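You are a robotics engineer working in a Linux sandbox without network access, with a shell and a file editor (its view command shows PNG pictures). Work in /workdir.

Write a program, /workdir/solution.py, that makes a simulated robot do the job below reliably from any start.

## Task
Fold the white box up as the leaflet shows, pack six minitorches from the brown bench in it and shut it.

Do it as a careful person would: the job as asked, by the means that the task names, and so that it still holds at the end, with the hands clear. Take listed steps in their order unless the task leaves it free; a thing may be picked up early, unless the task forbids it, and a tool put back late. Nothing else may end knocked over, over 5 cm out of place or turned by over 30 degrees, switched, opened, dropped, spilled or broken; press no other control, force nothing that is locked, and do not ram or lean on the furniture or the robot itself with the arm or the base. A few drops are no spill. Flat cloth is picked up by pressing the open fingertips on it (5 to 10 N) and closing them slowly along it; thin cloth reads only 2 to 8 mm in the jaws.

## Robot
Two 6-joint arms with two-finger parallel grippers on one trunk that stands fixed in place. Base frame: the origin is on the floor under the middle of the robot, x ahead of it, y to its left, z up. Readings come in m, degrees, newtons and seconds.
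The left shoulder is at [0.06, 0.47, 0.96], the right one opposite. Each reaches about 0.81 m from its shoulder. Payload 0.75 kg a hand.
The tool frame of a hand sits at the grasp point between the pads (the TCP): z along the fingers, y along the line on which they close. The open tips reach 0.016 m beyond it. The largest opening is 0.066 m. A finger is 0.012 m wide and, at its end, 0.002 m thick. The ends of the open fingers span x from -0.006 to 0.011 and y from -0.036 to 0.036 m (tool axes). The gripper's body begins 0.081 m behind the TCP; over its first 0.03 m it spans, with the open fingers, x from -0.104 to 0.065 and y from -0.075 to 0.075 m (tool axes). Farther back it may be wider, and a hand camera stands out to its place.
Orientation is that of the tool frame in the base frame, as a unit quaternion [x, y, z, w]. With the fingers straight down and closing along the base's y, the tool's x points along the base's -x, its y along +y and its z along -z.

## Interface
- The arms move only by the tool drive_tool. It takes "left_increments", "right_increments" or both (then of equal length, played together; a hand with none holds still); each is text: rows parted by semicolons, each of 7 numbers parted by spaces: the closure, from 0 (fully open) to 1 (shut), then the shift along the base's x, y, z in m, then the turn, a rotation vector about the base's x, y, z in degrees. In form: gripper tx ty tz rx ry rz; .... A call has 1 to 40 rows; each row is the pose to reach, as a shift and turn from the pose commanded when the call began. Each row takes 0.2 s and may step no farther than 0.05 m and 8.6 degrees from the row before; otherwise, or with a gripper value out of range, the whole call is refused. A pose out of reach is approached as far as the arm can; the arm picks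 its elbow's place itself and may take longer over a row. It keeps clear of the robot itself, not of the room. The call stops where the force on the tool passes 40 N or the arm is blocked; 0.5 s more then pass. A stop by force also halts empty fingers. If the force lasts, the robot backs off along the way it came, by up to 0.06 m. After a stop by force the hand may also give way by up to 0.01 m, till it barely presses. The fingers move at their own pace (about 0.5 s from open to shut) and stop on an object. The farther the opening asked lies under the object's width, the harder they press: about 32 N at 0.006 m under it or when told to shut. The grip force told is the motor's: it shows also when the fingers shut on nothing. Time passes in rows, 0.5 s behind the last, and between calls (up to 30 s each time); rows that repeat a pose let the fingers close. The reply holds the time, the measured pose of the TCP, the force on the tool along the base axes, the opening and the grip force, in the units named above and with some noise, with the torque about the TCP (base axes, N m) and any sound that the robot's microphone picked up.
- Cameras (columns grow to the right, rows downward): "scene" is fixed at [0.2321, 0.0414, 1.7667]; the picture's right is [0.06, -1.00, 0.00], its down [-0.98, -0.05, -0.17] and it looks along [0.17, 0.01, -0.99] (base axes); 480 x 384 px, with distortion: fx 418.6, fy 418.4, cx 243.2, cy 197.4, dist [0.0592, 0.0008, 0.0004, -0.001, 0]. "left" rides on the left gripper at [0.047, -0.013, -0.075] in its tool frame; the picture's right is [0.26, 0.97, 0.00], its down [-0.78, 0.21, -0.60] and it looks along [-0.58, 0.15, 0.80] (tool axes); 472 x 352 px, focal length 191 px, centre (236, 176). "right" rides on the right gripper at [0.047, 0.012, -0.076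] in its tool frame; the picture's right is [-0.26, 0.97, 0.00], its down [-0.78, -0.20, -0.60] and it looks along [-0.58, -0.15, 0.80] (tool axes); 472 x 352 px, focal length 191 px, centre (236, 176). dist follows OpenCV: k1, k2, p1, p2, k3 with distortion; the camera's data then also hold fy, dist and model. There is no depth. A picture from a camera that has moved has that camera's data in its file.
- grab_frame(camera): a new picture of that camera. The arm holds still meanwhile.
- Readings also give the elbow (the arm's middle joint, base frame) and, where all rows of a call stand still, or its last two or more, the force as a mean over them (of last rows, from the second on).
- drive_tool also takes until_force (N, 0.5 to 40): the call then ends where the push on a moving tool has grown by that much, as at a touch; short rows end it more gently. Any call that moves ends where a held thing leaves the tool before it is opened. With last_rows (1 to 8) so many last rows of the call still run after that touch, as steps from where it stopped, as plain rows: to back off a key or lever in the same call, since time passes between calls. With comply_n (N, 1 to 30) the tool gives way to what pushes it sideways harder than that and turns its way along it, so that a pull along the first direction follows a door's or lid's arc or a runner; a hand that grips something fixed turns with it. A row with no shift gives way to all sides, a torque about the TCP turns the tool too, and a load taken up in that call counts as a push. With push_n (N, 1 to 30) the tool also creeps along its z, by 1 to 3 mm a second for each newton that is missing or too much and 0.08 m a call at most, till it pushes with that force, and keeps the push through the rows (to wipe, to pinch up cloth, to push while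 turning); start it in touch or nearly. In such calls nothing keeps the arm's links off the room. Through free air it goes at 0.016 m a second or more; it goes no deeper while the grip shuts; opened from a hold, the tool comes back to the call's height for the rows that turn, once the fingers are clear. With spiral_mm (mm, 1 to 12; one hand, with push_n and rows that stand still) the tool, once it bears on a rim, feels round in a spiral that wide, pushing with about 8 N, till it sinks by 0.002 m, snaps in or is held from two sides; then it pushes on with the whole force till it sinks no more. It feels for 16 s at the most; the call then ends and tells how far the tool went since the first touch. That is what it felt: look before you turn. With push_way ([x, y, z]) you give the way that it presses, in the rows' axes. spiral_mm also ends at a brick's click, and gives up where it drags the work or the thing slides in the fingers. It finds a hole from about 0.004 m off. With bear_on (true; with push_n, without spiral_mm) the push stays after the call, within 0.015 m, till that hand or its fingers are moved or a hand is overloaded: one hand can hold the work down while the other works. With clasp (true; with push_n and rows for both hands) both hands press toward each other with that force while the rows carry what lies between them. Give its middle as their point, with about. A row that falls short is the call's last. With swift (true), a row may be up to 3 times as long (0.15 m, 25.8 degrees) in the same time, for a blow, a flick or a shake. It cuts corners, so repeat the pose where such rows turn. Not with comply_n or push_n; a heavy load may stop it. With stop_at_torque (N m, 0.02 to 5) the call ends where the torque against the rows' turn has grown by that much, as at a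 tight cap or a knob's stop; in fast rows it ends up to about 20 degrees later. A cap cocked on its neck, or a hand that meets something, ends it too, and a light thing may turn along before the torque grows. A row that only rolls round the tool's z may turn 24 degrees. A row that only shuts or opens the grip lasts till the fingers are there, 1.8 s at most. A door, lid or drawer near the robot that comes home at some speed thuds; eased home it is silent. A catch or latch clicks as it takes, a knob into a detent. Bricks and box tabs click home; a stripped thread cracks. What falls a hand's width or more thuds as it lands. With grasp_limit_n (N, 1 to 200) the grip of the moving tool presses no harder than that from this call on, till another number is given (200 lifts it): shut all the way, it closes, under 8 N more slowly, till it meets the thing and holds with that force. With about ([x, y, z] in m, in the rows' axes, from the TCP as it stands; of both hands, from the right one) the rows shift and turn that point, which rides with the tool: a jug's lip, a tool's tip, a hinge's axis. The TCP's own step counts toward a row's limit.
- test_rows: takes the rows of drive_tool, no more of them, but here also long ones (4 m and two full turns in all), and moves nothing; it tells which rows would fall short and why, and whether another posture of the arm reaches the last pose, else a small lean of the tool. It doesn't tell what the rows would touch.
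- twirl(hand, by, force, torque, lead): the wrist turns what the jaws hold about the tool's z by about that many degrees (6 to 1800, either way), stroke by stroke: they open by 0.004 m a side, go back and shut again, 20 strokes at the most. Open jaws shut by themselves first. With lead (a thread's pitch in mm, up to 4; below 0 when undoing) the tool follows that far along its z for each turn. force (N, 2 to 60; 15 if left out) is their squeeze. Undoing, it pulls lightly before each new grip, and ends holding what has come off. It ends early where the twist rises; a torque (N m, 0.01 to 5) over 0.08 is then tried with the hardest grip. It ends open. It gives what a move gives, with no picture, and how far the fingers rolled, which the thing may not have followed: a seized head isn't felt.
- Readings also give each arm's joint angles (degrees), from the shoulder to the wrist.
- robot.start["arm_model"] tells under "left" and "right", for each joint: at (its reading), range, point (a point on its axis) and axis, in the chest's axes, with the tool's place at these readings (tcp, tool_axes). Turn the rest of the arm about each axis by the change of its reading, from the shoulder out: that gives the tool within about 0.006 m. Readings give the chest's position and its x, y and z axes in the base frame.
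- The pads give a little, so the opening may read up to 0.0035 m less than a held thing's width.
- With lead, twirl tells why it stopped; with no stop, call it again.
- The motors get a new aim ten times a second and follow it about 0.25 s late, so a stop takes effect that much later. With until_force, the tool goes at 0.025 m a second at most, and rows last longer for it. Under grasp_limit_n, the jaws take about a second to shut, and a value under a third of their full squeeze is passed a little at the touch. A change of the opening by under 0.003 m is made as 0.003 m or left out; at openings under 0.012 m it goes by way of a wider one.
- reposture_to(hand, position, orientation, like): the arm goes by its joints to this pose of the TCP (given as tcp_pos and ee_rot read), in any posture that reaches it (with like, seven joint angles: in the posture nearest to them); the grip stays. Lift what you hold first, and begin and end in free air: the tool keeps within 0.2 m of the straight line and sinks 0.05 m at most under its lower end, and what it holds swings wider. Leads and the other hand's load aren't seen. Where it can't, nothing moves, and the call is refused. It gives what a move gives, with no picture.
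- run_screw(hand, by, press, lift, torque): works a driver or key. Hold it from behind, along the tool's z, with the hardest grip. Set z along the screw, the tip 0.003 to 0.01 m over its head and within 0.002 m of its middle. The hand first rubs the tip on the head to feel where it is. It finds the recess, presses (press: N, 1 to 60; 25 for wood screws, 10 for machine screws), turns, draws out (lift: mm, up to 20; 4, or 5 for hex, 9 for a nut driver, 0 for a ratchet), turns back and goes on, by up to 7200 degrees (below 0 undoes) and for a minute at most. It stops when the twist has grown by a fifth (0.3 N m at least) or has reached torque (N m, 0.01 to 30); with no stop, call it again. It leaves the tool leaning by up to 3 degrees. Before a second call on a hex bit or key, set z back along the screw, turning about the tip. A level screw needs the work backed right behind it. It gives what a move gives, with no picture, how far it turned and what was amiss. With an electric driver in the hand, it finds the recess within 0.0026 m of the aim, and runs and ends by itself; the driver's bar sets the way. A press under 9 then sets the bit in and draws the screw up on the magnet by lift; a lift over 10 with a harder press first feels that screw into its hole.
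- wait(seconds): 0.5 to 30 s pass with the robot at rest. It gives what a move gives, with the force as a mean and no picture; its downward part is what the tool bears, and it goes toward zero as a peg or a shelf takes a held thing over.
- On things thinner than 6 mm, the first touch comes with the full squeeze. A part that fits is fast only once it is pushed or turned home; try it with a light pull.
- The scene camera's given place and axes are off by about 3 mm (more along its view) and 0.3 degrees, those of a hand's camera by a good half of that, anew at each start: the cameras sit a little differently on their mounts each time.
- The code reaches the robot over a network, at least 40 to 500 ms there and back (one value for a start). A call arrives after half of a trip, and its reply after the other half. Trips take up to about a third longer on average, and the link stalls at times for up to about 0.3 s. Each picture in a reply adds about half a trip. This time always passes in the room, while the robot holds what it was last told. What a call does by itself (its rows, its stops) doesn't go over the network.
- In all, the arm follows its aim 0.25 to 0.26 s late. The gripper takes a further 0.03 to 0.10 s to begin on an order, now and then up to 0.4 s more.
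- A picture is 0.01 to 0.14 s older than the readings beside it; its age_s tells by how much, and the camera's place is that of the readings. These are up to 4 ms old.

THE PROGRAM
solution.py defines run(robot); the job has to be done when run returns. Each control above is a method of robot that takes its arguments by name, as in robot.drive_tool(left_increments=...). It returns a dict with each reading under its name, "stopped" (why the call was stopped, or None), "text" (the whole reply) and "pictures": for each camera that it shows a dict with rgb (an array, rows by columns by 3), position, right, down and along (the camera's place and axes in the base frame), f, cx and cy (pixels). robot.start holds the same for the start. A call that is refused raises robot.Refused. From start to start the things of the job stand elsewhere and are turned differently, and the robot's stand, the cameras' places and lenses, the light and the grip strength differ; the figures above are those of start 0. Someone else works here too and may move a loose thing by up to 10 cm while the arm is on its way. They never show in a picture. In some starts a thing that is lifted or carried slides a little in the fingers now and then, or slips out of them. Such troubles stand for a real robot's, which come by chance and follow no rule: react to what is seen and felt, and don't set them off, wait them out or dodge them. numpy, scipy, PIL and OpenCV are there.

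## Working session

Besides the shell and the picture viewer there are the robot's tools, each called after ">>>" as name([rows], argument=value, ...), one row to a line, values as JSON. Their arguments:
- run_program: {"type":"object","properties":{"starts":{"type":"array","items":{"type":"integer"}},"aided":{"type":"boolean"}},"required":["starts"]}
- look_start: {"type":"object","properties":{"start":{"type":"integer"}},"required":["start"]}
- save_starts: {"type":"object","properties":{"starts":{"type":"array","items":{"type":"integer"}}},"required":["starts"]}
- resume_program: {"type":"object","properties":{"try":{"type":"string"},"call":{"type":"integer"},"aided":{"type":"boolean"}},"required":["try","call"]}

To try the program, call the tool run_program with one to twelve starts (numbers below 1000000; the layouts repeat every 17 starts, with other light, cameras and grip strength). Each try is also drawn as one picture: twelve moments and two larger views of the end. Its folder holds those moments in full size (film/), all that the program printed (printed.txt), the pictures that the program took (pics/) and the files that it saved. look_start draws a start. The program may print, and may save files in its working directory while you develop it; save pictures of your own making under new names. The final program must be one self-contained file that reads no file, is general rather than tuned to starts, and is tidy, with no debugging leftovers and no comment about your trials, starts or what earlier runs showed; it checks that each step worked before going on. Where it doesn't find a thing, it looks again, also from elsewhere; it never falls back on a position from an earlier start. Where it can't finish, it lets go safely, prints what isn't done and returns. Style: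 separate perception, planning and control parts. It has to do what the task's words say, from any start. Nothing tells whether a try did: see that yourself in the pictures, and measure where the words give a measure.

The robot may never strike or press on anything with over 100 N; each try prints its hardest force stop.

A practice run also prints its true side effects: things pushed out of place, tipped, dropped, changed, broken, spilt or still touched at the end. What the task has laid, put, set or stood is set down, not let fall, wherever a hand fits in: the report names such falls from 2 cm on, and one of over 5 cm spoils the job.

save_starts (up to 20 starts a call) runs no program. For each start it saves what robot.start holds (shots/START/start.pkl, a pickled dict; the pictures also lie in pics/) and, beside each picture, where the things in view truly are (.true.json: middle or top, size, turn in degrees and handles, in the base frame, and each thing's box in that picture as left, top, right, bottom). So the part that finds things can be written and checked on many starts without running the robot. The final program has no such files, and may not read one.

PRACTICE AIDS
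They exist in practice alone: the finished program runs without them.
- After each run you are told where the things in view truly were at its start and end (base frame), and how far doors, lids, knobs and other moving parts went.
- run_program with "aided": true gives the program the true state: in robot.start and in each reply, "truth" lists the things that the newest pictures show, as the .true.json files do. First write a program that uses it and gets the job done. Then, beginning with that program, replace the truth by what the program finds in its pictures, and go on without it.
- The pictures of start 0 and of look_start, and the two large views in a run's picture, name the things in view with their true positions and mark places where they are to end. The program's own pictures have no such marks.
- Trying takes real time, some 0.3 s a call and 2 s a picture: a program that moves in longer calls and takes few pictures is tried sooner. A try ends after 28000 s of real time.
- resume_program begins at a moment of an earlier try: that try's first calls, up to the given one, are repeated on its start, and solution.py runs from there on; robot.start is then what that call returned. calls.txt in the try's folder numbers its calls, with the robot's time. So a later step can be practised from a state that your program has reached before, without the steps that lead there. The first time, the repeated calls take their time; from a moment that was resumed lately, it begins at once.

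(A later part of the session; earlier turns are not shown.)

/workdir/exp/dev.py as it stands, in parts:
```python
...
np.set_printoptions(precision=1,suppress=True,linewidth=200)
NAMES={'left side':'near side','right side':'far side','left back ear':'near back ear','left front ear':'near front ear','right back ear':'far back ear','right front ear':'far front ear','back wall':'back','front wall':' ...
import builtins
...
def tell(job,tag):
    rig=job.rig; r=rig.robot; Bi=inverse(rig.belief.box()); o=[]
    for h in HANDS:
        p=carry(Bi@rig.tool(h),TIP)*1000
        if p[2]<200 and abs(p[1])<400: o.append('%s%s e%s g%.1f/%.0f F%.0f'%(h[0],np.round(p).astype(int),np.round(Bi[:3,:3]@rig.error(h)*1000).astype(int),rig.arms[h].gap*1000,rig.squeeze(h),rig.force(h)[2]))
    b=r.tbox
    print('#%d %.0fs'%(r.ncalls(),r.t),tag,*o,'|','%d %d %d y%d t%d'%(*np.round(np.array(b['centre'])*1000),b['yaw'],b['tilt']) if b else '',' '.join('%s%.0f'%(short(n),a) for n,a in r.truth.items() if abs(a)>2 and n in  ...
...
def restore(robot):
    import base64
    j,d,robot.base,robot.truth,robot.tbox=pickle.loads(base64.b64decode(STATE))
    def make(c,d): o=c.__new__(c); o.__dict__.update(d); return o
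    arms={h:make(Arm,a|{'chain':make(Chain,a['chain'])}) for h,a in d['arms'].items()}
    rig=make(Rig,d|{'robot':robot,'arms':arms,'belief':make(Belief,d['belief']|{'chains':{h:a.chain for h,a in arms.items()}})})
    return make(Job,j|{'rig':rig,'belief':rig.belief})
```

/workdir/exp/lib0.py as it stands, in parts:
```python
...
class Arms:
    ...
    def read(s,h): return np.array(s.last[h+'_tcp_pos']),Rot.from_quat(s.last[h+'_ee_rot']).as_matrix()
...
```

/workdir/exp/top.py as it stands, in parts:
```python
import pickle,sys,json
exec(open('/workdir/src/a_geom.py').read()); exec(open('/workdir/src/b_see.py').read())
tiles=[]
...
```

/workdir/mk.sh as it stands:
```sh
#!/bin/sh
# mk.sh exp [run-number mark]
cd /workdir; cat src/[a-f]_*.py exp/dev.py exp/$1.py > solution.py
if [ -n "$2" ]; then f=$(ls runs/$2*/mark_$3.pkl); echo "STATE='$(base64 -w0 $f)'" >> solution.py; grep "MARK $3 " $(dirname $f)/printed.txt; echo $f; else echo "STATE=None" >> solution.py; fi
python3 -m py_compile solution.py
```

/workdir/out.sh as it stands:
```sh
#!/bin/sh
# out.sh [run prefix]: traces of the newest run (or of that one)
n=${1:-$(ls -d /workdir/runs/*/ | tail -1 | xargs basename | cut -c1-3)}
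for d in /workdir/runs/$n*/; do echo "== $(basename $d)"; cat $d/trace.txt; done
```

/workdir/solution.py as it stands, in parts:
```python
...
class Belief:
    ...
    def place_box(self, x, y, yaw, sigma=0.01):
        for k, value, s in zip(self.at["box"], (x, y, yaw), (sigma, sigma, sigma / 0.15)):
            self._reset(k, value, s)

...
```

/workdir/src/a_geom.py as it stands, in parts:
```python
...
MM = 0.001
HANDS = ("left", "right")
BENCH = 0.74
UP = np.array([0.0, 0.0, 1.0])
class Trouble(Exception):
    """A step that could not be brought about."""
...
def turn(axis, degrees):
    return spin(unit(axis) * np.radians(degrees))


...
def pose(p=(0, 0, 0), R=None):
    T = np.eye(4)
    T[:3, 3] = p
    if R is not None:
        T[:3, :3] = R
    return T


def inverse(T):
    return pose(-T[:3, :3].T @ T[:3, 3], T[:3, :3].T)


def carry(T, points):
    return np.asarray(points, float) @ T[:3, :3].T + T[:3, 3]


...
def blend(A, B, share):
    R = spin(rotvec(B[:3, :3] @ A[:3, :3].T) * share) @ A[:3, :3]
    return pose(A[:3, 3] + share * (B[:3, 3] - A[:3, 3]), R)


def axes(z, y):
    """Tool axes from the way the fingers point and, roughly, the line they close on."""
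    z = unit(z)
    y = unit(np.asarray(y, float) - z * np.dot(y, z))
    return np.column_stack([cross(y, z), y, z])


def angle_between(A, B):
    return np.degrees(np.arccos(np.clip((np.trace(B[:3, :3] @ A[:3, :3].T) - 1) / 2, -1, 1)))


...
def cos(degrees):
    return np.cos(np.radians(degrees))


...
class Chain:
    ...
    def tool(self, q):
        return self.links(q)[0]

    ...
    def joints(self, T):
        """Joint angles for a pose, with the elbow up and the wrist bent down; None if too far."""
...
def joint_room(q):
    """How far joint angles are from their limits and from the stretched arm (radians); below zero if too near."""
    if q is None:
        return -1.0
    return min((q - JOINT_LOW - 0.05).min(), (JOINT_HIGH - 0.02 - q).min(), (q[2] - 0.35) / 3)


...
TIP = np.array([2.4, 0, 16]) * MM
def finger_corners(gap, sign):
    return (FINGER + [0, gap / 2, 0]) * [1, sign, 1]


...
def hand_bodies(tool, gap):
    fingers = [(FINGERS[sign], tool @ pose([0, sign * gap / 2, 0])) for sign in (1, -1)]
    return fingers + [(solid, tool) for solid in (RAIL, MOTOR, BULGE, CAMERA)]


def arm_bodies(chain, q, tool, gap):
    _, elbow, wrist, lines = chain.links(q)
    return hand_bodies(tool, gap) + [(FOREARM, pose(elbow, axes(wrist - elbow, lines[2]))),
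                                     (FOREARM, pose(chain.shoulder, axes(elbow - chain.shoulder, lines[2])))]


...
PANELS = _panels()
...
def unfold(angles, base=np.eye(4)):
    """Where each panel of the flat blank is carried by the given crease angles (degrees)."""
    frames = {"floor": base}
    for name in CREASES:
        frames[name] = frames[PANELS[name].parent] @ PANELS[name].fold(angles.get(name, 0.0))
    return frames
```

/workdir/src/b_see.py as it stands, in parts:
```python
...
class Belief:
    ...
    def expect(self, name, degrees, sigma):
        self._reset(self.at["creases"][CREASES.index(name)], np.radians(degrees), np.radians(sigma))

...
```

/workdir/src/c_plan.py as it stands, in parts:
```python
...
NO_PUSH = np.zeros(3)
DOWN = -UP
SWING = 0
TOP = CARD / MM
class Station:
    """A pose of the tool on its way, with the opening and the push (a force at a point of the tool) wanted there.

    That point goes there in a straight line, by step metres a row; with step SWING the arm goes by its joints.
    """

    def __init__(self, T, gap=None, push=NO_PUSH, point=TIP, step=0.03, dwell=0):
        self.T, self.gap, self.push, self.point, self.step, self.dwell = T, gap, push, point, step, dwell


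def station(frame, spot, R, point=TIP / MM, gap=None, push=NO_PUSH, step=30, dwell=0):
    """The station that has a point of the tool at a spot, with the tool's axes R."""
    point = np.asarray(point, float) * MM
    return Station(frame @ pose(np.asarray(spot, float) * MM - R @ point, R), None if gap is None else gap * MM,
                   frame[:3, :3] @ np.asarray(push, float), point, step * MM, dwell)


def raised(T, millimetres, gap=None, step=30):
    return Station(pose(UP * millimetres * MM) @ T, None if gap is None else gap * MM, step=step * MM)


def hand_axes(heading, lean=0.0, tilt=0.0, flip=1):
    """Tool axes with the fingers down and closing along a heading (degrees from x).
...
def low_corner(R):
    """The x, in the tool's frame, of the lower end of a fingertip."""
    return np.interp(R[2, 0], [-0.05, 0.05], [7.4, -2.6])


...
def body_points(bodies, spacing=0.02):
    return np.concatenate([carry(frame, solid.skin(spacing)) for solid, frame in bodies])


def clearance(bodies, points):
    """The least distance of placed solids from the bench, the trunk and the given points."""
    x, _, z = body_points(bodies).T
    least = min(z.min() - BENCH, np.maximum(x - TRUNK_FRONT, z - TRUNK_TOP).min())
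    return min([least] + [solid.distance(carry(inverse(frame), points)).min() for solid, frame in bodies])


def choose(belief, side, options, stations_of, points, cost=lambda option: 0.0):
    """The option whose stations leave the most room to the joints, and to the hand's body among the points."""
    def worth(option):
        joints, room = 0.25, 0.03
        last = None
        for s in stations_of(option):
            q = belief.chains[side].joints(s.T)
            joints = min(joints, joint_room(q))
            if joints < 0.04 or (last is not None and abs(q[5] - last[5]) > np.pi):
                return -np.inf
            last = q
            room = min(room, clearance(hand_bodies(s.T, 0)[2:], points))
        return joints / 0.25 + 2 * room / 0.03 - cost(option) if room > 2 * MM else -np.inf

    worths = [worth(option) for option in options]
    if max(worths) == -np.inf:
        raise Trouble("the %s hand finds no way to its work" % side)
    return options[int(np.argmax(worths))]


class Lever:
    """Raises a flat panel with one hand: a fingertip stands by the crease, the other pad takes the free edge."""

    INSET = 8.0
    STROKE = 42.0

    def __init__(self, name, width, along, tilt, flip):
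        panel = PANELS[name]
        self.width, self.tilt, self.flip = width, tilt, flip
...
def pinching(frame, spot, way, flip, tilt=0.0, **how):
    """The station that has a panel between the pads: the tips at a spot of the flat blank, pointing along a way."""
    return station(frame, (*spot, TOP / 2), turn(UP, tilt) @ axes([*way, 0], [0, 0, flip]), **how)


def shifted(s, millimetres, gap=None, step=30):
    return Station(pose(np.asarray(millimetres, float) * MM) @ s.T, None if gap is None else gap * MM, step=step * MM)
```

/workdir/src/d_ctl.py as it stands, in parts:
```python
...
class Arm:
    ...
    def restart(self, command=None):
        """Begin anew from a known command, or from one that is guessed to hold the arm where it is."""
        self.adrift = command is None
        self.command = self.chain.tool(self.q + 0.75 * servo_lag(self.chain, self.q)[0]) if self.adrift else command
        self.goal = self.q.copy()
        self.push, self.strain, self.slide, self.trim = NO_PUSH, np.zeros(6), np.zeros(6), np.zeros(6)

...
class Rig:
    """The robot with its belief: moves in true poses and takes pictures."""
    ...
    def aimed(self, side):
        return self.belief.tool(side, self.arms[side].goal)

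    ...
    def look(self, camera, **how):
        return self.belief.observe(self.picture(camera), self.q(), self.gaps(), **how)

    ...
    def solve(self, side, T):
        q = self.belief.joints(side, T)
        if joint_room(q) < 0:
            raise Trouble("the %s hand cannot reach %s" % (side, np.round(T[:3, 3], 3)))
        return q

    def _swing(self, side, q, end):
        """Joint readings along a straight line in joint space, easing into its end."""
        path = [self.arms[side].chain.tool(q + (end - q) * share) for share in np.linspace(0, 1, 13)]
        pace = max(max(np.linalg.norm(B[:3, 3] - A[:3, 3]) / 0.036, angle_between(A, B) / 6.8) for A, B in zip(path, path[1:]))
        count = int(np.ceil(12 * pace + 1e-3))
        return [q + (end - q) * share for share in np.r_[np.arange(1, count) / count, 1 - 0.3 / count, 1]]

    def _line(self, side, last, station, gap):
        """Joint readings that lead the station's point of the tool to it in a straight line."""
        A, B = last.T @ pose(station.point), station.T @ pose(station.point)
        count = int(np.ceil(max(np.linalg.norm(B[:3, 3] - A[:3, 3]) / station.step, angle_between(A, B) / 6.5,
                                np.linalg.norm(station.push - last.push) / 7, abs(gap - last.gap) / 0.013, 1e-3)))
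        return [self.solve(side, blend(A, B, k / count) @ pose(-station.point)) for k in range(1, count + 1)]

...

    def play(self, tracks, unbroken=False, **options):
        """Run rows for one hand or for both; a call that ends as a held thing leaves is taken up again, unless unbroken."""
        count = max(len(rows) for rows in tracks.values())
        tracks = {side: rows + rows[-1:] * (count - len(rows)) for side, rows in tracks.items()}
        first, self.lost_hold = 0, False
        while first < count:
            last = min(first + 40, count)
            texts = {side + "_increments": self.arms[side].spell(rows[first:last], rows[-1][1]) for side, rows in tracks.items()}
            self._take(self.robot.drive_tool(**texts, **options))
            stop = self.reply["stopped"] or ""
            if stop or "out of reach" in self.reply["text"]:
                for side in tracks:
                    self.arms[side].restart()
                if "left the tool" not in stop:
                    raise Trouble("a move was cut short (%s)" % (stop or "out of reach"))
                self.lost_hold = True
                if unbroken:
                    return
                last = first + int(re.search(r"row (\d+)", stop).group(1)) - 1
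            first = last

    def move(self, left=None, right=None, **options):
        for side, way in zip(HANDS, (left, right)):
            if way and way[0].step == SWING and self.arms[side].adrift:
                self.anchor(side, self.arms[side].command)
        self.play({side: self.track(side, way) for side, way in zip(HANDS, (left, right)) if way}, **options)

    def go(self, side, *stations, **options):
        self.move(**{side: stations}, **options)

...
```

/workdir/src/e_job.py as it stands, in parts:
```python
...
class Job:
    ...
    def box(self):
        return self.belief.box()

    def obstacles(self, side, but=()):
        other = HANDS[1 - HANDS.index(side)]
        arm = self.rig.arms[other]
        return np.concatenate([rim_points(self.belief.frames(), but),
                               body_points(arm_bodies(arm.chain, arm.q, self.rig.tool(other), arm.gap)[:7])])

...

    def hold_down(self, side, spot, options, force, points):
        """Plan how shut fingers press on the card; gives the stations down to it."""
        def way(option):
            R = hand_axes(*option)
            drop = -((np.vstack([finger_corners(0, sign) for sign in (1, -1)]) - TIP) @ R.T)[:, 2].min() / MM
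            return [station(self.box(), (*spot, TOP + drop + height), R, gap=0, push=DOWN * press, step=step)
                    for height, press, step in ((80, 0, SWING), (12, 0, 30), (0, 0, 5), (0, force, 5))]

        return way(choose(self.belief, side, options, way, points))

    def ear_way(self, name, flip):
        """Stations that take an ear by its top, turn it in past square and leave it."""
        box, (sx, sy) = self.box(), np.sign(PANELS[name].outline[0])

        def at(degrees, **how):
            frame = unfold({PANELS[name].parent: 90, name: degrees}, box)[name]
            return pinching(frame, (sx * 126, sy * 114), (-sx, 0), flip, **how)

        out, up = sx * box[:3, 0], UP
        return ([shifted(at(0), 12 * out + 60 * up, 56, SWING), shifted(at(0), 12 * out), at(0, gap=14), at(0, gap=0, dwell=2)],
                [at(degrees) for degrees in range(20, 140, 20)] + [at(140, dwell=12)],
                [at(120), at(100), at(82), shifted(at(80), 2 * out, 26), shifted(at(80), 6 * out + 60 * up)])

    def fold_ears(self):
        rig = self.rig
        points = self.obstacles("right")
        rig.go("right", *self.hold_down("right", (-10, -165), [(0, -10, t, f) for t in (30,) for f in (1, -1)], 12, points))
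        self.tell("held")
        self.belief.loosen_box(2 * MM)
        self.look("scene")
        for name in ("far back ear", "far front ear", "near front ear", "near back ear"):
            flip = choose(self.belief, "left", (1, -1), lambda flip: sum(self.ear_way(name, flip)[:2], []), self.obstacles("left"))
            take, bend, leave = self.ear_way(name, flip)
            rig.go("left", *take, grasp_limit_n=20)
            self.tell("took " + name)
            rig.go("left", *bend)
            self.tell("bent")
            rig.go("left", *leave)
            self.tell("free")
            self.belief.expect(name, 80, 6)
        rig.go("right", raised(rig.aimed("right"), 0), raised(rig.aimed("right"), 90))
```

>>> resume_program(try="028_start0", call=76, aided=true)

```text
start 0: the program ran to its end; ended at 202 s after 5 calls; force stops 0; side effects: sample box inner is still touched; picture: runs/029_start0/film.png
truly, at the start (base frame, m): white box middle [0.453, 0.084, 0.741], turned 4.0 degrees; minitorch middle [0.413, -0.22, 0.749], turned 10.0 degrees; white box inside top [0.453, 0.086, 0.743], turned 4.0 degrees; minitorch middle [0.619, -0.194, 0.749], turned 16.0 degrees; minitorch middle [0.356, -0.164, 0.749], turned -7.0 degrees; minitorch middle [0.314, -0.24, 0.749], turned 4.0 degrees; minitorch middle [0.605, -0.136, 0.749], turned -3.0 degrees; minitorch middle [0.457, -0.165, 0.749], turned -4.0 degrees; white box left side middle [0.328, 0.075, 0.741], turned to 0.0 degrees (shut 90.0, open 0.0); white box left back ear middle [0.32, 0.184, 0.741], turned to 0.0 degrees (shut 90.0, open 0.0); white box left front ear middle [0.336, -0.038, 0.741], turned to -0.0 degrees (shut 90.0, open 0.0); white box back wall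 middle [0.445, 0.194, 0.741], turned to -0.0 degrees (shut 90.0, open 0.0); white box front wall middle [0.462, -0.026, 0.741], turned to -0.0 degrees (shut 90.0, open 0.0); white box left lid wing middle [0.321, 0.294, 0.741], turned to 0.0 degrees (shut 90.0, open 0.0); white box wall top middle [0.464, -0.054, 0.741], turned to -0.0 degrees (shut 90.0, open 0.0); white box inner wall middle [0.466, -0.081, 0.741], turned to -0.0 degrees (shut 90.0, open 0.0)
truly, at the end (base frame, m): white box middle [0.384, 0.218, 0.742], turned 0.0 degrees; minitorch middle [0.413, -0.22, 0.749], turned 10.0 degrees; white box inside top [0.384, 0.219, 0.743], turned 0.0 degrees; minitorch middle [0.619, -0.194, 0.749], turned 16.0 degrees; minitorch middle [0.356, -0.164, 0.749], turned -7.0 degrees; minitorch middle [0.314, -0.24, 0.749], turned 4.0 degrees; minitorch middle [0.605, -0.136, 0.749], turned -3.0 degrees; minitorch middle [0.457, -0.165, 0.749], turned -4.0 degrees; white box inner wall middle [0.383, 0.053, 0.741], turned to 0.3 degrees (shut 90.0, open 0.0); white box wall top middle [0.383, 0.079, 0.741], turned to -0.2 degrees (shut 90.0, open 0.0); white box front wall middle [0.384, 0.107, 0.741], turned to -0.0 degrees (shut 90.0, open 0.0); white box right back ear middle [0.469, 0.306, 0.773], turned to 77.7 degrees (shut 90.0, open 0.0); white box left front ear middle [0.272, 0.105, 0.763], turned to -0.0 degrees (shut 90.0, open 0.0); white box right side middle [0.494, 0.217, 0.764], turned to 68.8 degrees (shut 90.0, open 0.0); white box back wall middle [0.384, 0.328, 0.742], turned to 0.0 degrees (shut 90.0, open 0.0); white box right front ear middle [0.494, 0.105, 0.764], turned to 0.1 degrees (shut 90.0, open 0.0)
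truly, parts that move: white box left side turns from 90 (shut) to 0 (open) degrees: 0 at the start, 0 to 64.7 on the way, 64.6 at the end; white box left back ear turns from 90 (shut) to 0 (open) degrees: 0 at the start, 0 to 0 on the way, 0 at the end; white box left front ear turns from 90 (shut) to 0 (open) degrees: -0 at the start, -0 to -0 on the way, -0 at the end; white box back wall turns from 90 (shut) to 0 (open) degrees: -0 at the start, -0 to 0.1 on the way, 0 at the end; white box front wall turns from 90 (shut) to 0 (open) degrees: -0 at the start, -0.2 to 0.4 on the way, -0 at the end; white box left lid wing turns from 90 (shut) to 0 (open) degrees: 0 at the start, 0 to 0 on the way, 0 at the end; white box wall top turns from 90 (shut) to 0 (open) degrees: -0 at the start, -0.2 to -0 on the way, -0.2 at the end; white box inner wall turns from 90 (shut) to 0 (open) degrees: -0 at the start, -0 to 0.3 on the way, 0.3 at the end
TROUBLE the left hand finds no way to its work
```

```bash
cd /workdir && ./out.sh
```

```text
== 029_start0
#77 183s held l[120  -1  85] e[ 3 -1  3] g39.8/0 F-5 r[ -10 -166    7] e[ 0 -1  1] g0.0/25 F17 | 383 218 742 y0 t0 FS69
  see scene 0.78 [383.7 219.3] -0.2 NS67(1) FS72(1)
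#79 189s took far back ear l[102 114  28] e[0 0 2] g2.2/20 F0 r[  -8 -165    7] e[ 0 -1  1] g0.0/26 F18 | 384 218 742 y0 t0 FS90
#80 198s bent l[81 57 28] e[-1 -3  2] g2.2/20 F4 r[  -8 -165    7] e[ 0 -1  1] g0.0/25 F17 | 384 218 742 y0 t0 FS90
#81 202s free l[76 87 86] e[-1 -1  0] g25.5/0 F-5 r[  -8 -165    7] e[ 0 -1  1] g0.0/25 F17 | 384 218 742 y0 t0 FS69
TROUBLE the left hand finds no way to its work
```

```bash
cd /workdir && cat > exp/off.py <<'E'
# offline helper: load(run, mark) gives a job with no robot
import pickle,glob,base64,subprocess
src=''.join(open(f).read() for f in sorted(glob.glob('/workdir/src/[a-f]_*.py')))+open('/workdir/exp/dev.py').read()
exec(src)
print=builtins.print
def load(run,name):
    global STATE
    STATE=base64.b64encode(open(glob.glob('/workdir/runs/%s*/mark_%s.pkl'%(run,name))[0],'rb').read())
    class R: pass
    return restore(R())
def audit(job,side,way,points=None):
    for s in way:
        q=job.belief.chains[side].joints(s.T)
        print(np.round(carry(s.T,TIP)*1000),'q',None if q is None else np.degrees(q).round(),'room %.2f'%joint_room(q),'' if points is None else 'clear %.0f'%(1000*clearance(hand_bodies(s.T,0)[2:],points)))
def put(job,side,s):
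    a=job.rig.arms[side]; a.q=a.goal=job.belief.joints(side,s.T)
    if s.gap is not None: a.gap=a.asked_gap=s.gap
E
cat > /tmp/t.py <<'E'
exec(open('/workdir/exp/off.py').read())
job=load('028','sides')
w=job.hold_down("right", (-10, -165), [(0, -10, t, f) for t in (30,) for f in (1, -1)], 12, job.obstacles('right'))
audit(job,'right',w); put(job,'right',w[-1]); print(w[-1].T[:3,:3])
for name in ("far front ear","near front ear","near back ear"):
  for flip in (1,-1):
    print(name,flip); audit(job,'left',sum(job.ear_way(name,flip)[:2],[])[::2],job.obstacles('left'))
E
python3 /tmp/t.py
```

```text
[375.  55. 826.] q [ 50.  48.  64.  32.  55. 127.] room 0.25 
[375.  55. 758.] q [ 50.  55.  64.  36.  48. 122.] room 0.25 
[375.  55. 746.] q [ 50.  56.  64.  36.  47. 121.] room 0.23 
[375.  55. 746.] q [ 50.  56.  64.  36.  47. 121.] room 0.23 
[[ 0.1  1.  -0.2]
 [ 0.9  0.   0.5]
 [ 0.5 -0.2 -0.9]]
far front ear 1
[498. 106. 826.] q [ 39.  52.  48.   0.  79. 129.] room 0.16 clear 38
[486. 106. 766.] q [ 40.  54.  56.   0.  69. 130.] room 0.21 clear 11
[476. 108. 766.] q [ 41.  52.  60.   0.  67. 111.] room 0.23 clear 4
[460. 121. 766.] q [41. 48. 69.  0. 63. 71.] room 0.28 clear 6
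[456. 142. 766.] q [39. 45. 74.  0. 61. 29.] room 0.32 clear 10
[467. 161. 766.] q [ 37.  45.  75.   0.  60. -13.] room 0.32 clear 17
far front ear -1
[498. 106. 826.] q [ 40.  53.  46.   0.  80. -50.] room 0.15 clear 34
[486. 106. 766.] q [ 41.  55.  55.   0.  70. -49.] room 0.20 clear 10
[476. 108. 766.] q [ 41.  53.  59.   0.  68. -69.] room 0.23 clear 2
[460. 122. 766.] q [  41.   48.   69.    0.   63. -109.] room 0.29 clear 1
[456. 142. 766.] q [  40.   44.   76.    0.   60. -150.] room 0.32 clear 10
[467. 161. 766.] q [ 37.  44.  77.   0.  59. 167.] room 0.12 clear 17
near front ear 1
[272. 106. 826.] q [ 60.  24. 101.  -0.  56. -30.] room 0.47 clear 35
[284. 106. 766.] q [ 59.  32. 101.  -0.  47. -31.] room 0.47 clear 10
[294. 108. 766.] q [ 57.  32. 100.  -0.  48. -13.] room 0.46 clear -8
[310. 122. 766.] q [ 54.  32. 100.  -0.  48.  24.] room 0.47 clear -4
[314. 142. 766.] q [ 52.  30. 104.  -0.  46.  62.] room 0.49 clear 10
[303. 161. 766.] q [ 51.  27. 110.  -0.  43. 101.] room 0.52 clear 31
near front ear -1
[272. 106. 826.] q [ 60.  23. 102.  -0.  55. 150.] room 0.42 clear 32
[284. 106. 766.] q [ 58.  31. 102.  -0.  47. 148.] room 0.45 clear 9
[294. 108. 766.] q [ 57.  32. 101.  -0.  47. 167.] room 0.12 clear 14
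[310. 121. 766.] q [  54.   31.  101.   -0.   47. -156.] room 0.29 clear 10
[314. 142. 766.] q [  52.   30.  105.   -0.   45. -118.] room 0.49 clear 11
[303. 161. 766.] q [ 52.  27. 110.  -0.  43. -78.] room 0.52 clear 31
near back ear 1
[272. 334. 826.] q [ 33.  -2. 139.  -0.  43. -57.] room 0.66 clear 55
[284. 334. 766.] q [ 32.  11. 140.  -0.  29. -58.] room 0.65 clear 36
[294. 332. 766.] q [ 31.  12. 138.  -0.  30. -79.] room 0.68 clear 41
[310. 318. 766.] q [  32.   14.  134.   -0.   32. -118.] room 0.66 clear 33
[314. 298. 766.] q [  34.   16.  131.   -0.   33. -156.] room 0.29 clear 32
[303. 279. 766.] q [ 38.  16. 130.  -0.  34. 168.] room 0.10 clear 44
near back ear -1
[272. 334. 826.] q [ 32.  -2. 140.  -0.  43. 122.] room 0.65 clear 55
[284. 334. 766.] q [ 31.  11. 140.  -0.  29. 121.] room 0.64 clear 36
[294. 332. 766.] q [ 30.  12. 138.  -0.  30. 100.] room 0.68 clear 41
[310. 318. 766.] q [ 31.  15. 133.  -0.  32.  61.] room 0.66 clear 68
[314. 298. 766.] q [ 34.  17. 130.  -0.  34.  24.] room 0.64 clear 68
[303. 279. 766.] q [ 38.  17. 129.  -0.  34. -12.] room 0.63 clear 56
```

```bash
cd /workdir && python3 - <<'E'
p='src/e_job.py'; s=open(p).read()
s=s[:s.index('    def hold_down')]+'''    def hold_down(self, spot, R, force):
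        """Stations that press shut fingers on the card."""
        drop = -((np.vstack([finger_corners(0, sign) for sign in (1, -1)]) - TIP) @ R.T)[:, 2].min() / MM
        return [station(self.box(), (*spot, TOP + drop + height), R, gap=0, push=DOWN * press, step=step)
                for height, press, step in ((60, 0, SWING), (12, 0, 30), (0, 0, 5), (0, force, 5))]

'''+s[s.index('    def ear_way'):s.index('    def fold_ears')]+'''    def fold_ears(self):
        rig = self.rig
        for side, across in (("far", -60), ("near", 65)):
            ears = {side + end: max((self.ear_way(side + end, flip) for flip in (1, -1)),
                                    key=lambda way: room_along(self.belief.chains["left"], way[0] + way[1]))
                    for end in (" back ear", " front ear")}
            swept = body_points([body for _, bend, _ in ears.values() for s in bend for body in hand_bodies(s.T, 0)])
            holds = [self.hold_down((across, -172), hand_axes(0, *option), 12)
                     for option in itertools.product((-12, 0, 12), (28, 35), (1, -1))]
            rig.go("right", *choose(self.belief, "right", holds, lambda way: way[2:3], swept))
            self.tell("held")
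            for name, (take, bend, leave) in ears.items():
                rig.go("left", *take, grasp_limit_n=20)
                self.tell("took " + name)
                rig.go("left", *bend)
                self.tell("bent")
                rig.go("left", *leave)
                self.tell("free")
                self.belief.expect(name, 78, 4)
            rig.move(left=[raised(rig.aimed("left"), 60)], right=[raised(rig.aimed("right"), 0), raised(rig.aimed("right"), 60)])
'''
open(p,'w').write(s)
p='src/c_plan.py'; s=open(p).read()
a=s.index('def choose'); b=s.index('class Lever')
s=s[:a]+'''def room_along(chain, stations):
    """The least room of the joints at the stations; below zero where the wrist would have to roll past its end."""
    path = [chain.joints(s.T) for s in stations]
    room = min(map(joint_room, path))
    return room if room < 0 or np.abs(np.diff(np.array(path)[:, 5])).max(initial=0) < np.pi else -1.0


def choose(belief, side, options, stations_of, points, cost=lambda option: 0.0):
    """The option whose stations leave the most room to the joints, and to the hand's body among the points."""
    def worth(option):
        stations = stations_of(option)
        joints = min(room_along(belief.chains[side], stations), 0.25)
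        if joints < 0.04:
            return -np.inf
        room = min([0.03] + [clearance(hand_bodies(s.T, 0)[2:], points) for s in stations])
        return joints / 0.25 + 2 * room / 0.03 - cost(option) if room > 2 * MM else -np.inf

    worths = [worth(option) for option in options]
    if max(worths) == -np.inf:
        raise Trouble("the %s hand finds no way to its work" % side)
    return options[int(np.argmax(worths))]


'''+s[b:]
open(p,'w').write(s)
E
cat > /tmp/t.py <<'E'
exec(open('/workdir/exp/off.py').read())
self=job=load('028','sides')
for side, across in (("far", -60), ("near", 65)):
    ears = {side + end: max((self.ear_way(side + end, flip) for flip in (1, -1)),
                            key=lambda way: room_along(self.belief.chains["left"], way[0] + way[1]))
            for end in (" back ear", " front ear")}
    swept = body_points([body for _, bend, _ in ears.values() for s in bend for body in hand_bodies(s.T, 0)])
    for option in itertools.product((-12, 0, 12), (28, 35), (1, -1)):
        print(option,end=' '); audit(job,'right',self.hold_down((across, -172), hand_axes(0, *option), 12)[2:3],swept)
E
python3 /tmp/t.py
```

```text
(-12, 28, 1) [325.  48. 745.] q [ 54.  51.  75.  38.  44. 121.] room 0.32 clear 26
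(-12, 28, -1) [325.  48. 745.] q [ 54.  51.  73.  37.  45. -58.] room 0.31 clear 15
(-12, 35, 1) [325.  48. 746.] q [ 52.  49.  81.  52.  38. 108.] room 0.34 clear 26
(-12, 35, -1) [325.  48. 746.] q [ 53.  49.  80.  51.  39. -71.] room 0.34 clear 16
(0, 28, 1) [325.  48. 745.] q [ 57.  47.  82.  30.  30. 124.] room 0.36 clear 30
(0, 28, -1) [325.  48. 745.] q [ 58.  47.  81.  29.  31. -55.] room 0.36 clear 30
(0, 35, 1) [325.  48. 746.] q [ 56.  46.  88.  50.  25. 103.] room 0.39 clear 32
(0, 35, -1) [325.  48. 746.] q [ 56.  46.  87.  49.  25. -75.] room 0.39 clear 37
(12, 28, 1) [325.  48. 745.] q [ 61.  44.  89.  12.  18. 138.] room 0.40 clear 35
(12, 28, -1) [325.  48. 745.] q [ 62.  44.  87.  11.  18. -41.] room 0.39 clear 35
(12, 35, 1) [325.  48. 746.] q [ 60.  43.  94.  49.  11. 100.] room 0.43 clear 26
(12, 35, -1) [325.  48. 746.] q [ 60.  44.  93.  46.  11. -76.] room 0.42 clear 34
(-12, 28, 1) [450.  48. 745.] q [ 44.  72.  30.  30.  68. 128.] room -0.06 clear 19
(-12, 28, -1) [450.  48. 745.] q [ 44.  74.  25.  30.  70. -50.] room -0.10 clear 19
(-12, 35, 1) [450.  48. 746.] q [ 43.  67.  44.  39.  58. 118.] room 0.04 clear 26
(-12, 35, -1) [450.  48. 746.] q [ 43.  68.  42.  39.  59. -60.] room 0.02 clear 25
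(0, 28, 1) [450.  48. 745.] q [ 47.  62.  51.  25.  49. 123.] room 0.12 clear 12
(0, 28, -1) [450.  48. 745.] q [ 47.  62.  49.  25.  50. -56.] room 0.11 clear 8
(0, 35, 1) [450.  48. 746.] q [ 45.  59.  59.  37.  42. 111.] room 0.16 clear 19
(0, 35, -1) [450.  48. 746.] q [ 45.  60.  57.  36.  43. -67.] room 0.16 clear 10
(12, 28, 1) [450.  48. 745.] q [ 50.  56.  63.  17.  33. 124.] room 0.22 clear 2
(12, 28, -1) [450.  48. 745.] q [ 50.  56.  62.  17.  34. -55.] room 0.22 clear -3
(12, 35, 1) [450.  48. 746.] q [ 48.  55.  69.  35.  26. 106.] room 0.25 clear 11
(12, 35, -1) [450.  48. 746.] q [ 48.  55.  68.  34.  27. -72.] room 0.24 clear -3
```

```bash
cd /workdir && python3 - <<'E'
p='src/a_geom.py'; s=open(p).read()
s=s.replace('''    """How far joint angles are from their limits and from the stretched arm (radians); below zero if too near."""''','''    """How far joint angles are from their limits, the stretched arm and the straight wrist (radians); below zero if too near."""''')
s=s.replace("(q[2] - 0.35) / 3)","(q[2] - 0.35) / 3, q[4] - 0.1)")
open(p,'w').write(s)
p='src/c_plan.py'; s=open(p).read()
s=s.replace('''    That point goes there in a straight line, by step metres a row; with step SWING the arm goes by its joints.
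    """

    def __init__(self, T, gap=None, push=NO_PUSH, point=TIP, step=0.03, dwell=0):''','''    That point goes there in a straight line, by step metres a row; with step SWING the arm goes by its joints.
    """

    def __init__(self, T, gap=None, push=NO_PUSH, point=TIP, step=0.03, dwell=0):''')
s+='''

def wall_grip(box, name, along, flip, **how):
    """The station that has a side wall, upright, between the pads."""
    outward = PANELS[name].outward[0]
    return pinching(unfold({name: 90}, box)[name], (outward * 114, along), (-outward, 0), flip, **how)


def tipped(box, degrees):
    """The box with its far side lifted."""
    edge = pose([-PANELS["far side"].hinge[0], 0, 0])
    return box @ edge @ pose(R=turn([0, -1, 0], degrees)) @ inverse(edge)


class Roller:
    """Raises the front wall from below its free edge and rolls the inner wall over, with the leading finger of a hand."""

    REACH = 20.0

    def __init__(self, across, tilt, flip):
        self.across, self.tilt, self.flip = across, tilt, flip

    def spot(self, box, front, curl, along, tip=0.0):
        """Where a point on the inner wall's outer face is, in the frame of the level box."""
        frame = unfold({"front": front, "ridge": curl / 2, "inner": curl / 2}, tipped(box, tip))["inner"]
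        return carry(inverse(box) @ frame, np.array([self.across, along, 0]) * MM) / MM

    def under(self, box, front, tip=0.0, shift=(0, 0, 0), **how):
        """The free edge lies on the back of the shut fingers."""
        return station(box, self.spot(box, front, 0, -189, tip) + shift, hand_axes(90, 42, self.tilt, self.flip),
                       (2.4, self.flip * (2.2 + 0.42 * self.REACH), 16 - self.REACH), gap=0, **how)

    def over(self, box, front, curl, lean, gap, along=-171, **how):
        """The leading fingertip is on the inner wall."""
        R = hand_axes(90, lean, self.tilt, self.flip)
        return station(box, self.spot(box, front, curl, along), R,
                       (low_corner(R), self.flip * (gap / 2 + np.interp(curl, [70, 110], [2.2, 0.2])), 16), gap=gap, **how)

    def fork(self, box, curl, lean, along=-171, **how):
        """The leading fingertip is on the inner wall and the trailing one backs the front wall."""
        gap = (self.spot(box, 90, curl, along)[1] + 88.5) / cos(lean)
        return self.over(box, 90, curl, lean, gap, along, **how)
'''
open(p,'w').write(s)
p='src/d_ctl.py'; s=open(p).read()
a=s.index('    def _line'); b=s.index('    def play')
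s=s[:a]+'''    @staticmethod
    def _rows_needed(last, station):
        A, B = last.T @ pose(station.point), station.T @ pose(station.point)
        opening = 0 if None in (last.gap, station.gap) else abs(station.gap - last.gap)
        return int(np.ceil(max(np.linalg.norm(B[:3, 3] - A[:3, 3]) / station.step, angle_between(A, B) / 6.5,
                               np.linalg.norm(station.push - last.push) / 7, opening / 0.013, 1e-3)))

    def _line(self, side, last, station, count):
        """Joint readings that lead the station's point of the tool to it in a straight line."""
        A, B = last.T @ pose(station.point), station.T @ pose(station.point)
        return [self.solve(side, blend(A, B, k / count) @ pose(-station.point)) for k in range(1, count + 1)]

    def _present(self, side):
        return Station(self.aimed(side), self.arms[side].asked_gap, self.arms[side].push)

    def track(self, side, stations, counts=None):
        last, q, rows = self._present(side), self.arms[side].goal, []
        for n, station in enumerate(stations):
            gap = last.gap if station.gap is None else station.gap
            if station.step == SWING:
                path = self._swing(side, q, self.solve(side, station.T))
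            else:
                path = self._line(side, last, station, counts[n] if counts else self._rows_needed(last, station))
            for k, q in enumerate(path + path[-1:] * station.dwell, 1):
                left = max(1 - k / len(path), 0)
                rows.append((q, gap + (last.gap - gap) * left, station.push + (last.push - station.push) * left, station.point))
            last = Station(station.T, gap, station.push)
        return rows

'''+s[b:]
s=s.replace('''    def go(self, side''','''    def duet(self, left, right, **options):
        """Both hands pass their stations pair by pair."""
        ways = dict(zip(HANDS, (left, right)))
        counts = np.max([list(map(self._rows_needed, [self._present(side), *way], way)) for side, way in ways.items()], 0)
        self.play({side: self.track(side, way, list(counts)) for side, way in ways.items()}, **options)

    def go(self, side''')
open(p,'w').write(s)
p='src/e_job.py'; s=open(p).read()
s+='''
    def fold_front(self, x, y):
        rig, start, goal = self.rig, self.box(), pose([x, y, BENCH])

        def grip(box, flip, **how):
            return wall_grip(box, "far side", 35, flip, **how)

        def sweep(roller):
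            return ([roller.over(goal, front, 0, 42, 0) for front in (72, 83, 94)]
                    + [roller.over(goal, 94, curl, lean, 46) for curl, lean in ((15, 36), (35, 30), (55, 24), (75, 18), (90, 14))]
                    + [roller.fork(goal, curl, lean) for curl, lean in ((105, 10), (120, 8), (135, 6), (150, 4), (165, 2), (180, 0))])

        flip = choose(self.belief, "left", (1, -1), lambda flip: [grip(start, flip), grip(goal, flip)], self.obstacles("left"),
                      lambda flip: 0.5 * grip(goal, flip).T[1, 0])
        rollers = [Roller(*option) for option in itertools.product((20,), (-10, -20, -30), (1, -1))]
        roller = choose(self.belief, "right", rollers, lambda roller: [roller.under(start, 0, 16)] + sweep(roller)[2::3],
                        body_points(hand_bodies(grip(goal, flip).T, 0)), lambda roller: abs(roller.tilt) / 60)
        print(flip, roller.__dict__)
        out = 12 * start[:3, 0]
        rig.move(left=[shifted(grip(start, flip), out + 70 * UP, 56, SWING), shifted(grip(start, flip), out), grip(start, flip, gap=14),
                       grip(start, flip, gap=0, dwell=2)],
                 right=[roller.under(start, 0, 16, (0, -25, 50), step=SWING)], grasp_limit_n=30)
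        self.tell("gripped")
        rig.move(left=[grip(tipped(start, 16), flip, step=12)], right=[roller.under(start, 0, 16, (0, -25, -5))])
        self.tell("lifted")
        rig.go("right", roller.under(start, 0, 16, (0, 0, -5), step=8), roller.under(start, 10, 16, step=8))
        self.tell("under")
        steps = ((start, 22, 11), (start, 33, 6), (start, 45, 0.5), (goal, 45, 0.5), (goal, 58, 0))
        rig.duet([grip(tipped(box, tip), flip, step=12, push=DOWN * 12 * (tip == 0)) for box, _, tip in steps],
                 [roller.under(box, front, tip, step=12) for box, front, tip in steps])
        self.belief.place_box(x, y, 0, 4 * MM)
        self.tell("raised")
        mark(self, "raised")
        for s in sweep(roller):
            s.step = 0.008
            rig.go("right", s)
            self.tell("sweep")
            snap(rig, "left")
'''
open(p,'w').write(s)
E
cat > exp/e13.py <<'E'
def main(robot):
    job=restore(robot); rig=job.rig
    job.fold_ears(); mark(job,'ears')
    job.look('scene')
    job.fold_front(0.345,0.15)
E
cat > exp/dry.py <<'E'
# dry run of the current solution.py from its STATE with an ideal robot
import sys,builtins
exec(open('/workdir/solution.py').read())
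class Dry:
    Refused=type('Refused',(Exception,),{})
    def __init__(s): s.start={}; s.n=0
def dry_play(self,tracks,**o):
    n=max(len(r) for r in tracks.values()); dry_play.rows+=n+3
    for side,rows in tracks.items():
        a=self.arms[side]; last=a.chain.tool(a.goal)
        for q,g,p,pt in rows:
            T=a.chain.tool(q)
            if np.linalg.norm(T[:3,3]-last[:3,3])>0.047 or angle_between(T,last)>8.3 or np.abs(q-a.goal).max()>0.5: builtins.print('BIG STEP',side,np.degrees(q-a.goal))
            last=T; a.q=a.goal=q; a.asked_gap=g; a.gap=max(g,0.0023); a.push=p
        builtins.print('  ',side,len(rows),'rows to',np.round(carry(self.tool(side),TIP)*1000),'q',np.degrees(a.q).round())
    worst=9
    for k in range(n):
        qs={h:(tracks[h][min(k,len(tracks[h])-1)][:2] if h in tracks else (self.arms[h].q,self.arms[h].gap)) for h in HANDS}
        b={h:arm_bodies(self.arms[h].chain,q,self.belief.tool(h,q),g) for h,(q,g) in qs.items()}
        worst=min(worst,clearance(b['left'][2:7],body_points(b['right'][:7])),clearance(b['right'][2:7],body_points(b['left'][:7])))
    if worst<0.012: builtins.print('   CLEARANCE %.0f'%(worst*1000))
dry_play.rows=0
Rig.play=dry_play; Rig.anchor=lambda s,side,T: s.arms[side].restart(T); Rig.wait=lambda s,t:None
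Job.tell=lambda j,t: builtins.print(t); Job.look=lambda j,*a,**k: 1.0
def snap(*a,**k): pass
def mark(*a): pass
print=builtins.print
class R: pass
main(R()); print('time %.0f s'%(dry_play.rows*0.2))
E
./mk.sh e13 028_start0 sides; python3 exp/dry.py | tail -62
```

```text
MARK sides 76
runs/028_start0/mark_sides.pkl
free
   left 2 rows to [462. 132. 886.] q [40. 38. 62.  0. 80. 47.]
   right 5 rows to [325.  48. 805.] q [ 57.  40.  82.  25.  37. 130.]
   right 12 rows to [450.  48. 746.] q [ 45.  59.  59.  37.  42. 111.]
held
   left 23 rows to [284. 334. 766.] q [ 30.  11. 140.   0.  30. 118.]
took near back ear
   left 40 rows to [303. 279. 766.] q [ 38.  17. 129.   0.  35. -15.]
bent
   left 17 rows to [308. 308. 826.] q [ 32.   5. 130.   0.  46.  40.]
free
   left 26 rows to [284. 106. 766.] q [ 58.  32. 101.   0.  48. -35.]
took near front ear
   left 40 rows to [303. 161. 766.] q [ 51.  27. 110.   0.  44.  98.]
bent
   left 17 rows to [308. 132. 826.] q [ 53.  24. 101.   0.  56.  40.]
free
   left 2 rows to [308. 132. 886.] q [53. 18. 97.  0. 66. 40.]
   right 5 rows to [450.  48. 806.] q [ 45.  53.  59.  34.  47. 116.]
1 {'across': 20, 'tilt': -30, 'flip': -1}
   left 27 rows to [487. 255. 754.] q [ 26.  40.  87.   0.  54. 113.]
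   right 43 rows to [410.  10. 804.] q [  56.   37.  101. -146.    9.   31.]
gripped
   left 5 rows to [475. 255. 809.] q [ 31.  25. 104. -13.  39. 127.]
   right 2 rows to [410.  10. 749.] q [  56.   45.   99. -160.   15.   46.]
   CLEARANCE 8
lifted
   right 7 rows to [405.  36. 771.] q [  58.   44.   95. -140.   11.   28.]
   CLEARANCE 8
under
   left 15 rows to [447. 185. 754.] q [ 36.  40.  86.   0.  54. 123.]
   right 15 rows to [375.  12. 808.] q [  60.   34.  105. -137.   12.   26.]
raised
   right 4 rows to [369.  33. 822.] q [  62.   34.  101. -116.   11.    6.]
sweep
   right 3 rows to [369.  49. 825.] q [  63.   36.   97. -102.   11.   -7.]
sweep
   right 3 rows to [369.  65. 826.] q [ 64.  38.  93. -90.  11. -19.]
sweep
   right 4 rows to [369.  55. 812.] q [ 64.  39.  92. -68.  14. -43.]
sweep
   right 2 rows to [369.  64. 809.] q [ 66.  41.  85. -48.  22. -66.]
sweep
   right 2 rows to [369.  71. 804.] q [ 67.  44.  78. -39.  31. -77.]
sweep
   right 2 rows to [369.  76. 796.] q [ 68.  48.  70. -35.  39. -84.]
sweep
   right 2 rows to [369.  77. 790.] q [ 68.  51.  65. -33.  45. -88.]
sweep
   right 1 rows to [369.  79. 786.] q [ 69.  54.  59. -32.  51. -91.]
sweep
   right 1 rows to [369.  78. 779.] q [ 69.  56.  56. -32.  53. -93.]
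sweep
   right 1 rows to [369.  76. 773.] q [ 69.  58.  54. -32.  56. -94.]
sweep
   right 1 rows to [369.  73. 768.] q [ 69.  59.  52. -32.  58. -95.]
sweep
   right 1 rows to [369.  70. 764.] q [ 70.  60.  51. -32.  60. -96.]
sweep
   right 1 rows to [369.  66. 762.] q [ 70.  61.  49. -32.  62. -97.]
sweep
time 114 s
```

```bash
cd /workdir && python3 - <<'E'
p='src/c_plan.py'; s=open(p).read()
s=s.replace('''    def spot(self, box, front, curl''','''    def axes(self, lean):
        """The upright hand tilts along the wall for reach, the leaning one the other way so that the wrist stays bent."""
        return hand_axes(90, lean, np.interp(lean, [0, 10, 26, 42], [self.tilt, 0.7 * self.tilt, 4, 8]), self.flip)

    def spot(self, box, front, curl''')
s=s.replace("hand_axes(90, 42, self.tilt, self.flip),","self.axes(42),").replace("R = hand_axes(90, lean, self.tilt, self.flip)","R = self.axes(lean)")
open(p,'w').write(s)
E
./mk.sh e13 028_start0 sides; python3 exp/dry.py | tail -45 | grep -v sweep
```

```text
MARK sides 76
runs/028_start0/mark_sides.pkl
   left 17 rows to [308. 132. 826.] q [ 53.  24. 101.   0.  56.  40.]
free
   left 2 rows to [308. 132. 886.] q [53. 18. 97.  0. 66. 40.]
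   right 5 rows to [450.  48. 806.] q [ 45.  53.  59.  34.  47. 116.]
1 {'across': 20, 'tilt': -30, 'flip': 1}
   left 27 rows to [487. 255. 754.] q [ 26.  40.  87.   0.  54. 113.]
   right 15 rows to [398.  11. 802.] q [42. 45. 79. 55. 46.  3.]
gripped
   left 5 rows to [475. 255. 809.] q [ 31.  25. 104. -13.  39. 127.]
   right 2 rows to [398.  11. 747.] q [42. 52. 78. 60. 42. -4.]
lifted
   right 7 rows to [393.  38. 769.] q [45. 51. 74. 56. 43.  4.]
under
   left 15 rows to [447. 185. 754.] q [ 36.  40.  86.   0.  54. 123.]
   right 15 rows to [362.  13. 806.] q [46. 41. 87. 58. 42.  1.]
raised
   right 4 rows to [360.  34. 820.] q [47. 41. 83. 55. 42.  7.]
   right 3 rows to [360.  50. 824.] q [49. 43. 79. 53. 43. 10.]
   right 3 rows to [360.  66. 825.] q [50. 45. 75. 51. 44. 14.]
   right 4 rows to [360.  56. 810.] q [51. 45. 74. 41. 44. 22.]
   right 2 rows to [360.  65. 807.] q [53. 48. 67. 30. 48. 35.]
   right 2 rows to [364.  72. 801.] q [56. 51. 60. 18. 51. 46.]
   right 2 rows to [370.  76. 794.] q [60. 52. 57.  2. 51. 60.]
   right 2 rows to [370.  78. 788.] q [63. 54. 56. -9. 52. 69.]
   right 2 rows to [370.  79. 786.] q [ 65.  55.  53. -18.  55.  76.]
   right 1 rows to [370.  78. 779.] q [ 66.  57.  52. -21.  57.  77.]
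   right 1 rows to [370.  76. 773.] q [ 67.  59.  50. -24.  58.  79.]
   right 1 rows to [369.  73. 768.] q [ 68.  60.  49. -27.  60.  80.]
   right 1 rows to [369.  70. 764.] q [ 69.  61.  49. -29.  61.  81.]
   right 1 rows to [369.  66. 762.] q [ 69.  61.  48. -32.  63.  82.]
time 111 s
```

>>> resume_program(try="028_start0", call=76, aided=true)

```text
start 0: the program ran to its end; ended at 303 s after 49 calls; force stops 0; side effects: sample box right side is still touched; sample box inner is still touched; picture: runs/030_start0/film.png
truly, at the start (base frame, m): white box middle [0.453, 0.084, 0.741], turned 4.0 degrees; minitorch middle [0.413, -0.22, 0.749], turned 10.0 degrees; white box inside top [0.453, 0.086, 0.743], turned 4.0 degrees; minitorch middle [0.619, -0.194, 0.749], turned 16.0 degrees; minitorch middle [0.356, -0.164, 0.749], turned -7.0 degrees; minitorch middle [0.314, -0.24, 0.749], turned 4.0 degrees; minitorch middle [0.605, -0.136, 0.749], turned -3.0 degrees; minitorch middle [0.457, -0.165, 0.749], turned -4.0 degrees; white box left side middle [0.328, 0.075, 0.741], turned to 0.0 degrees (shut 90.0, open 0.0); white box left back ear middle [0.32, 0.184, 0.741], turned to 0.0 degrees (shut 90.0, open 0.0); white box left front ear middle [0.336, -0.038, 0.741], turned to -0.0 degrees (shut 90.0, open 0.0); white box back wall middle [0.445, 0.194, 0.741], turned to -0.0 degrees (shut 90.0, open 0.0); white box front wall middle [0.462, -0.026, 0.741], turned to -0.0 degrees (shut 90.0, open 0.0); white box left lid wing middle [0.321, 0.294, 0.741], turned to 0.0 degrees (shut 90.0, open 0.0); white box wall top middle [0.464, -0.054, 0.741], turned to -0.0 degrees (shut 90.0, open 0.0); white box inner wall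 middle [0.466, -0.081, 0.741], turned to -0.0 degrees (shut 90.0, open 0.0)
truly, at the end (base frame, m): white box middle [0.379, 0.177, 0.746], turned -3.0 degrees; minitorch middle [0.413, -0.22, 0.749], turned 10.0 degrees; white box inside top [0.379, 0.178, 0.748], turned -3.0 degrees; minitorch middle [0.619, -0.194, 0.749], turned 16.0 degrees; minitorch middle [0.356, -0.164, 0.749], turned -7.0 degrees; minitorch middle [0.314, -0.24, 0.749], turned 4.0 degrees; minitorch middle [0.605, -0.136, 0.749], turned -3.0 degrees; minitorch middle [0.457, -0.165, 0.749], turned -4.0 degrees; white box wall top middle [0.373, 0.09, 0.795], turned to 9.4 degrees (shut 90.0, open 0.0); white box front wall middle [0.373, 0.09, 0.768], turned to 91.1 degrees (shut 90.0, open 0.0); white box right side middle [0.478, 0.17, 0.772], turned to 92.0 degrees (shut 90.0, open 0.0); white box inner wall middle [0.373, 0.098, 0.821], turned to 8.6 degrees (shut 90.0, open 0.0); white box right back ear middle [0.457, 0.261, 0.773], turned to 77.4 degrees (shut 90.0, open 0.0); white box back wall middle [0.385, 0.287, 0.748], turned to -1.9 degrees (shut 90.0, open 0.0); white box left side middle [0.266, 0.182, 0.765], turned to 63.6 degrees (shut 90.0, open 0.0); white box right lid wing middle [0.506, 0.389, 0.749], turned to 0.4 degrees (shut 90.0, open 0.0)
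truly, parts that move: white box left side turns from 90 (shut) to 0 (open) degrees: 0 at the start, 0 to 91.1 on the way, 63.6 at the end; white box left back ear turns from 90 (shut) to 0 (open) degrees: 0 at the start, 0 to 138.9 on the way, 77 at the end; white box left front ear turns from 90 (shut) to 0 (open) degrees: -0 at the start, -0.2 to 139.4 on the way, 77.3 at the end; white box back wall turns from 90 (shut) to 0 (open) degrees: -0 at the start, -2.4 to 3.7 on the way, -1.9 at the end; white box front wall turns from 90 (shut) to 0 (open) degrees: -0 at the start, -0.5 to 91.4 on the way, 91.1 at the end; white box left lid wing turns from 90 (shut) to 0 (open) degrees: 0 at the start, 0 to 0 on the way, 0 at the end; white box wall top turns from 90 (shut) to 0 (open) degrees: -0 at the start, -0.2 to 14.1 on the way, 9.4 at the end; white box inner wall turns from 90 (shut) to 0 (open) degrees: -0 at the start, -0 to 12.9 on the way, 8.6 at the end
MARK ears 92
MARK raised 97
```

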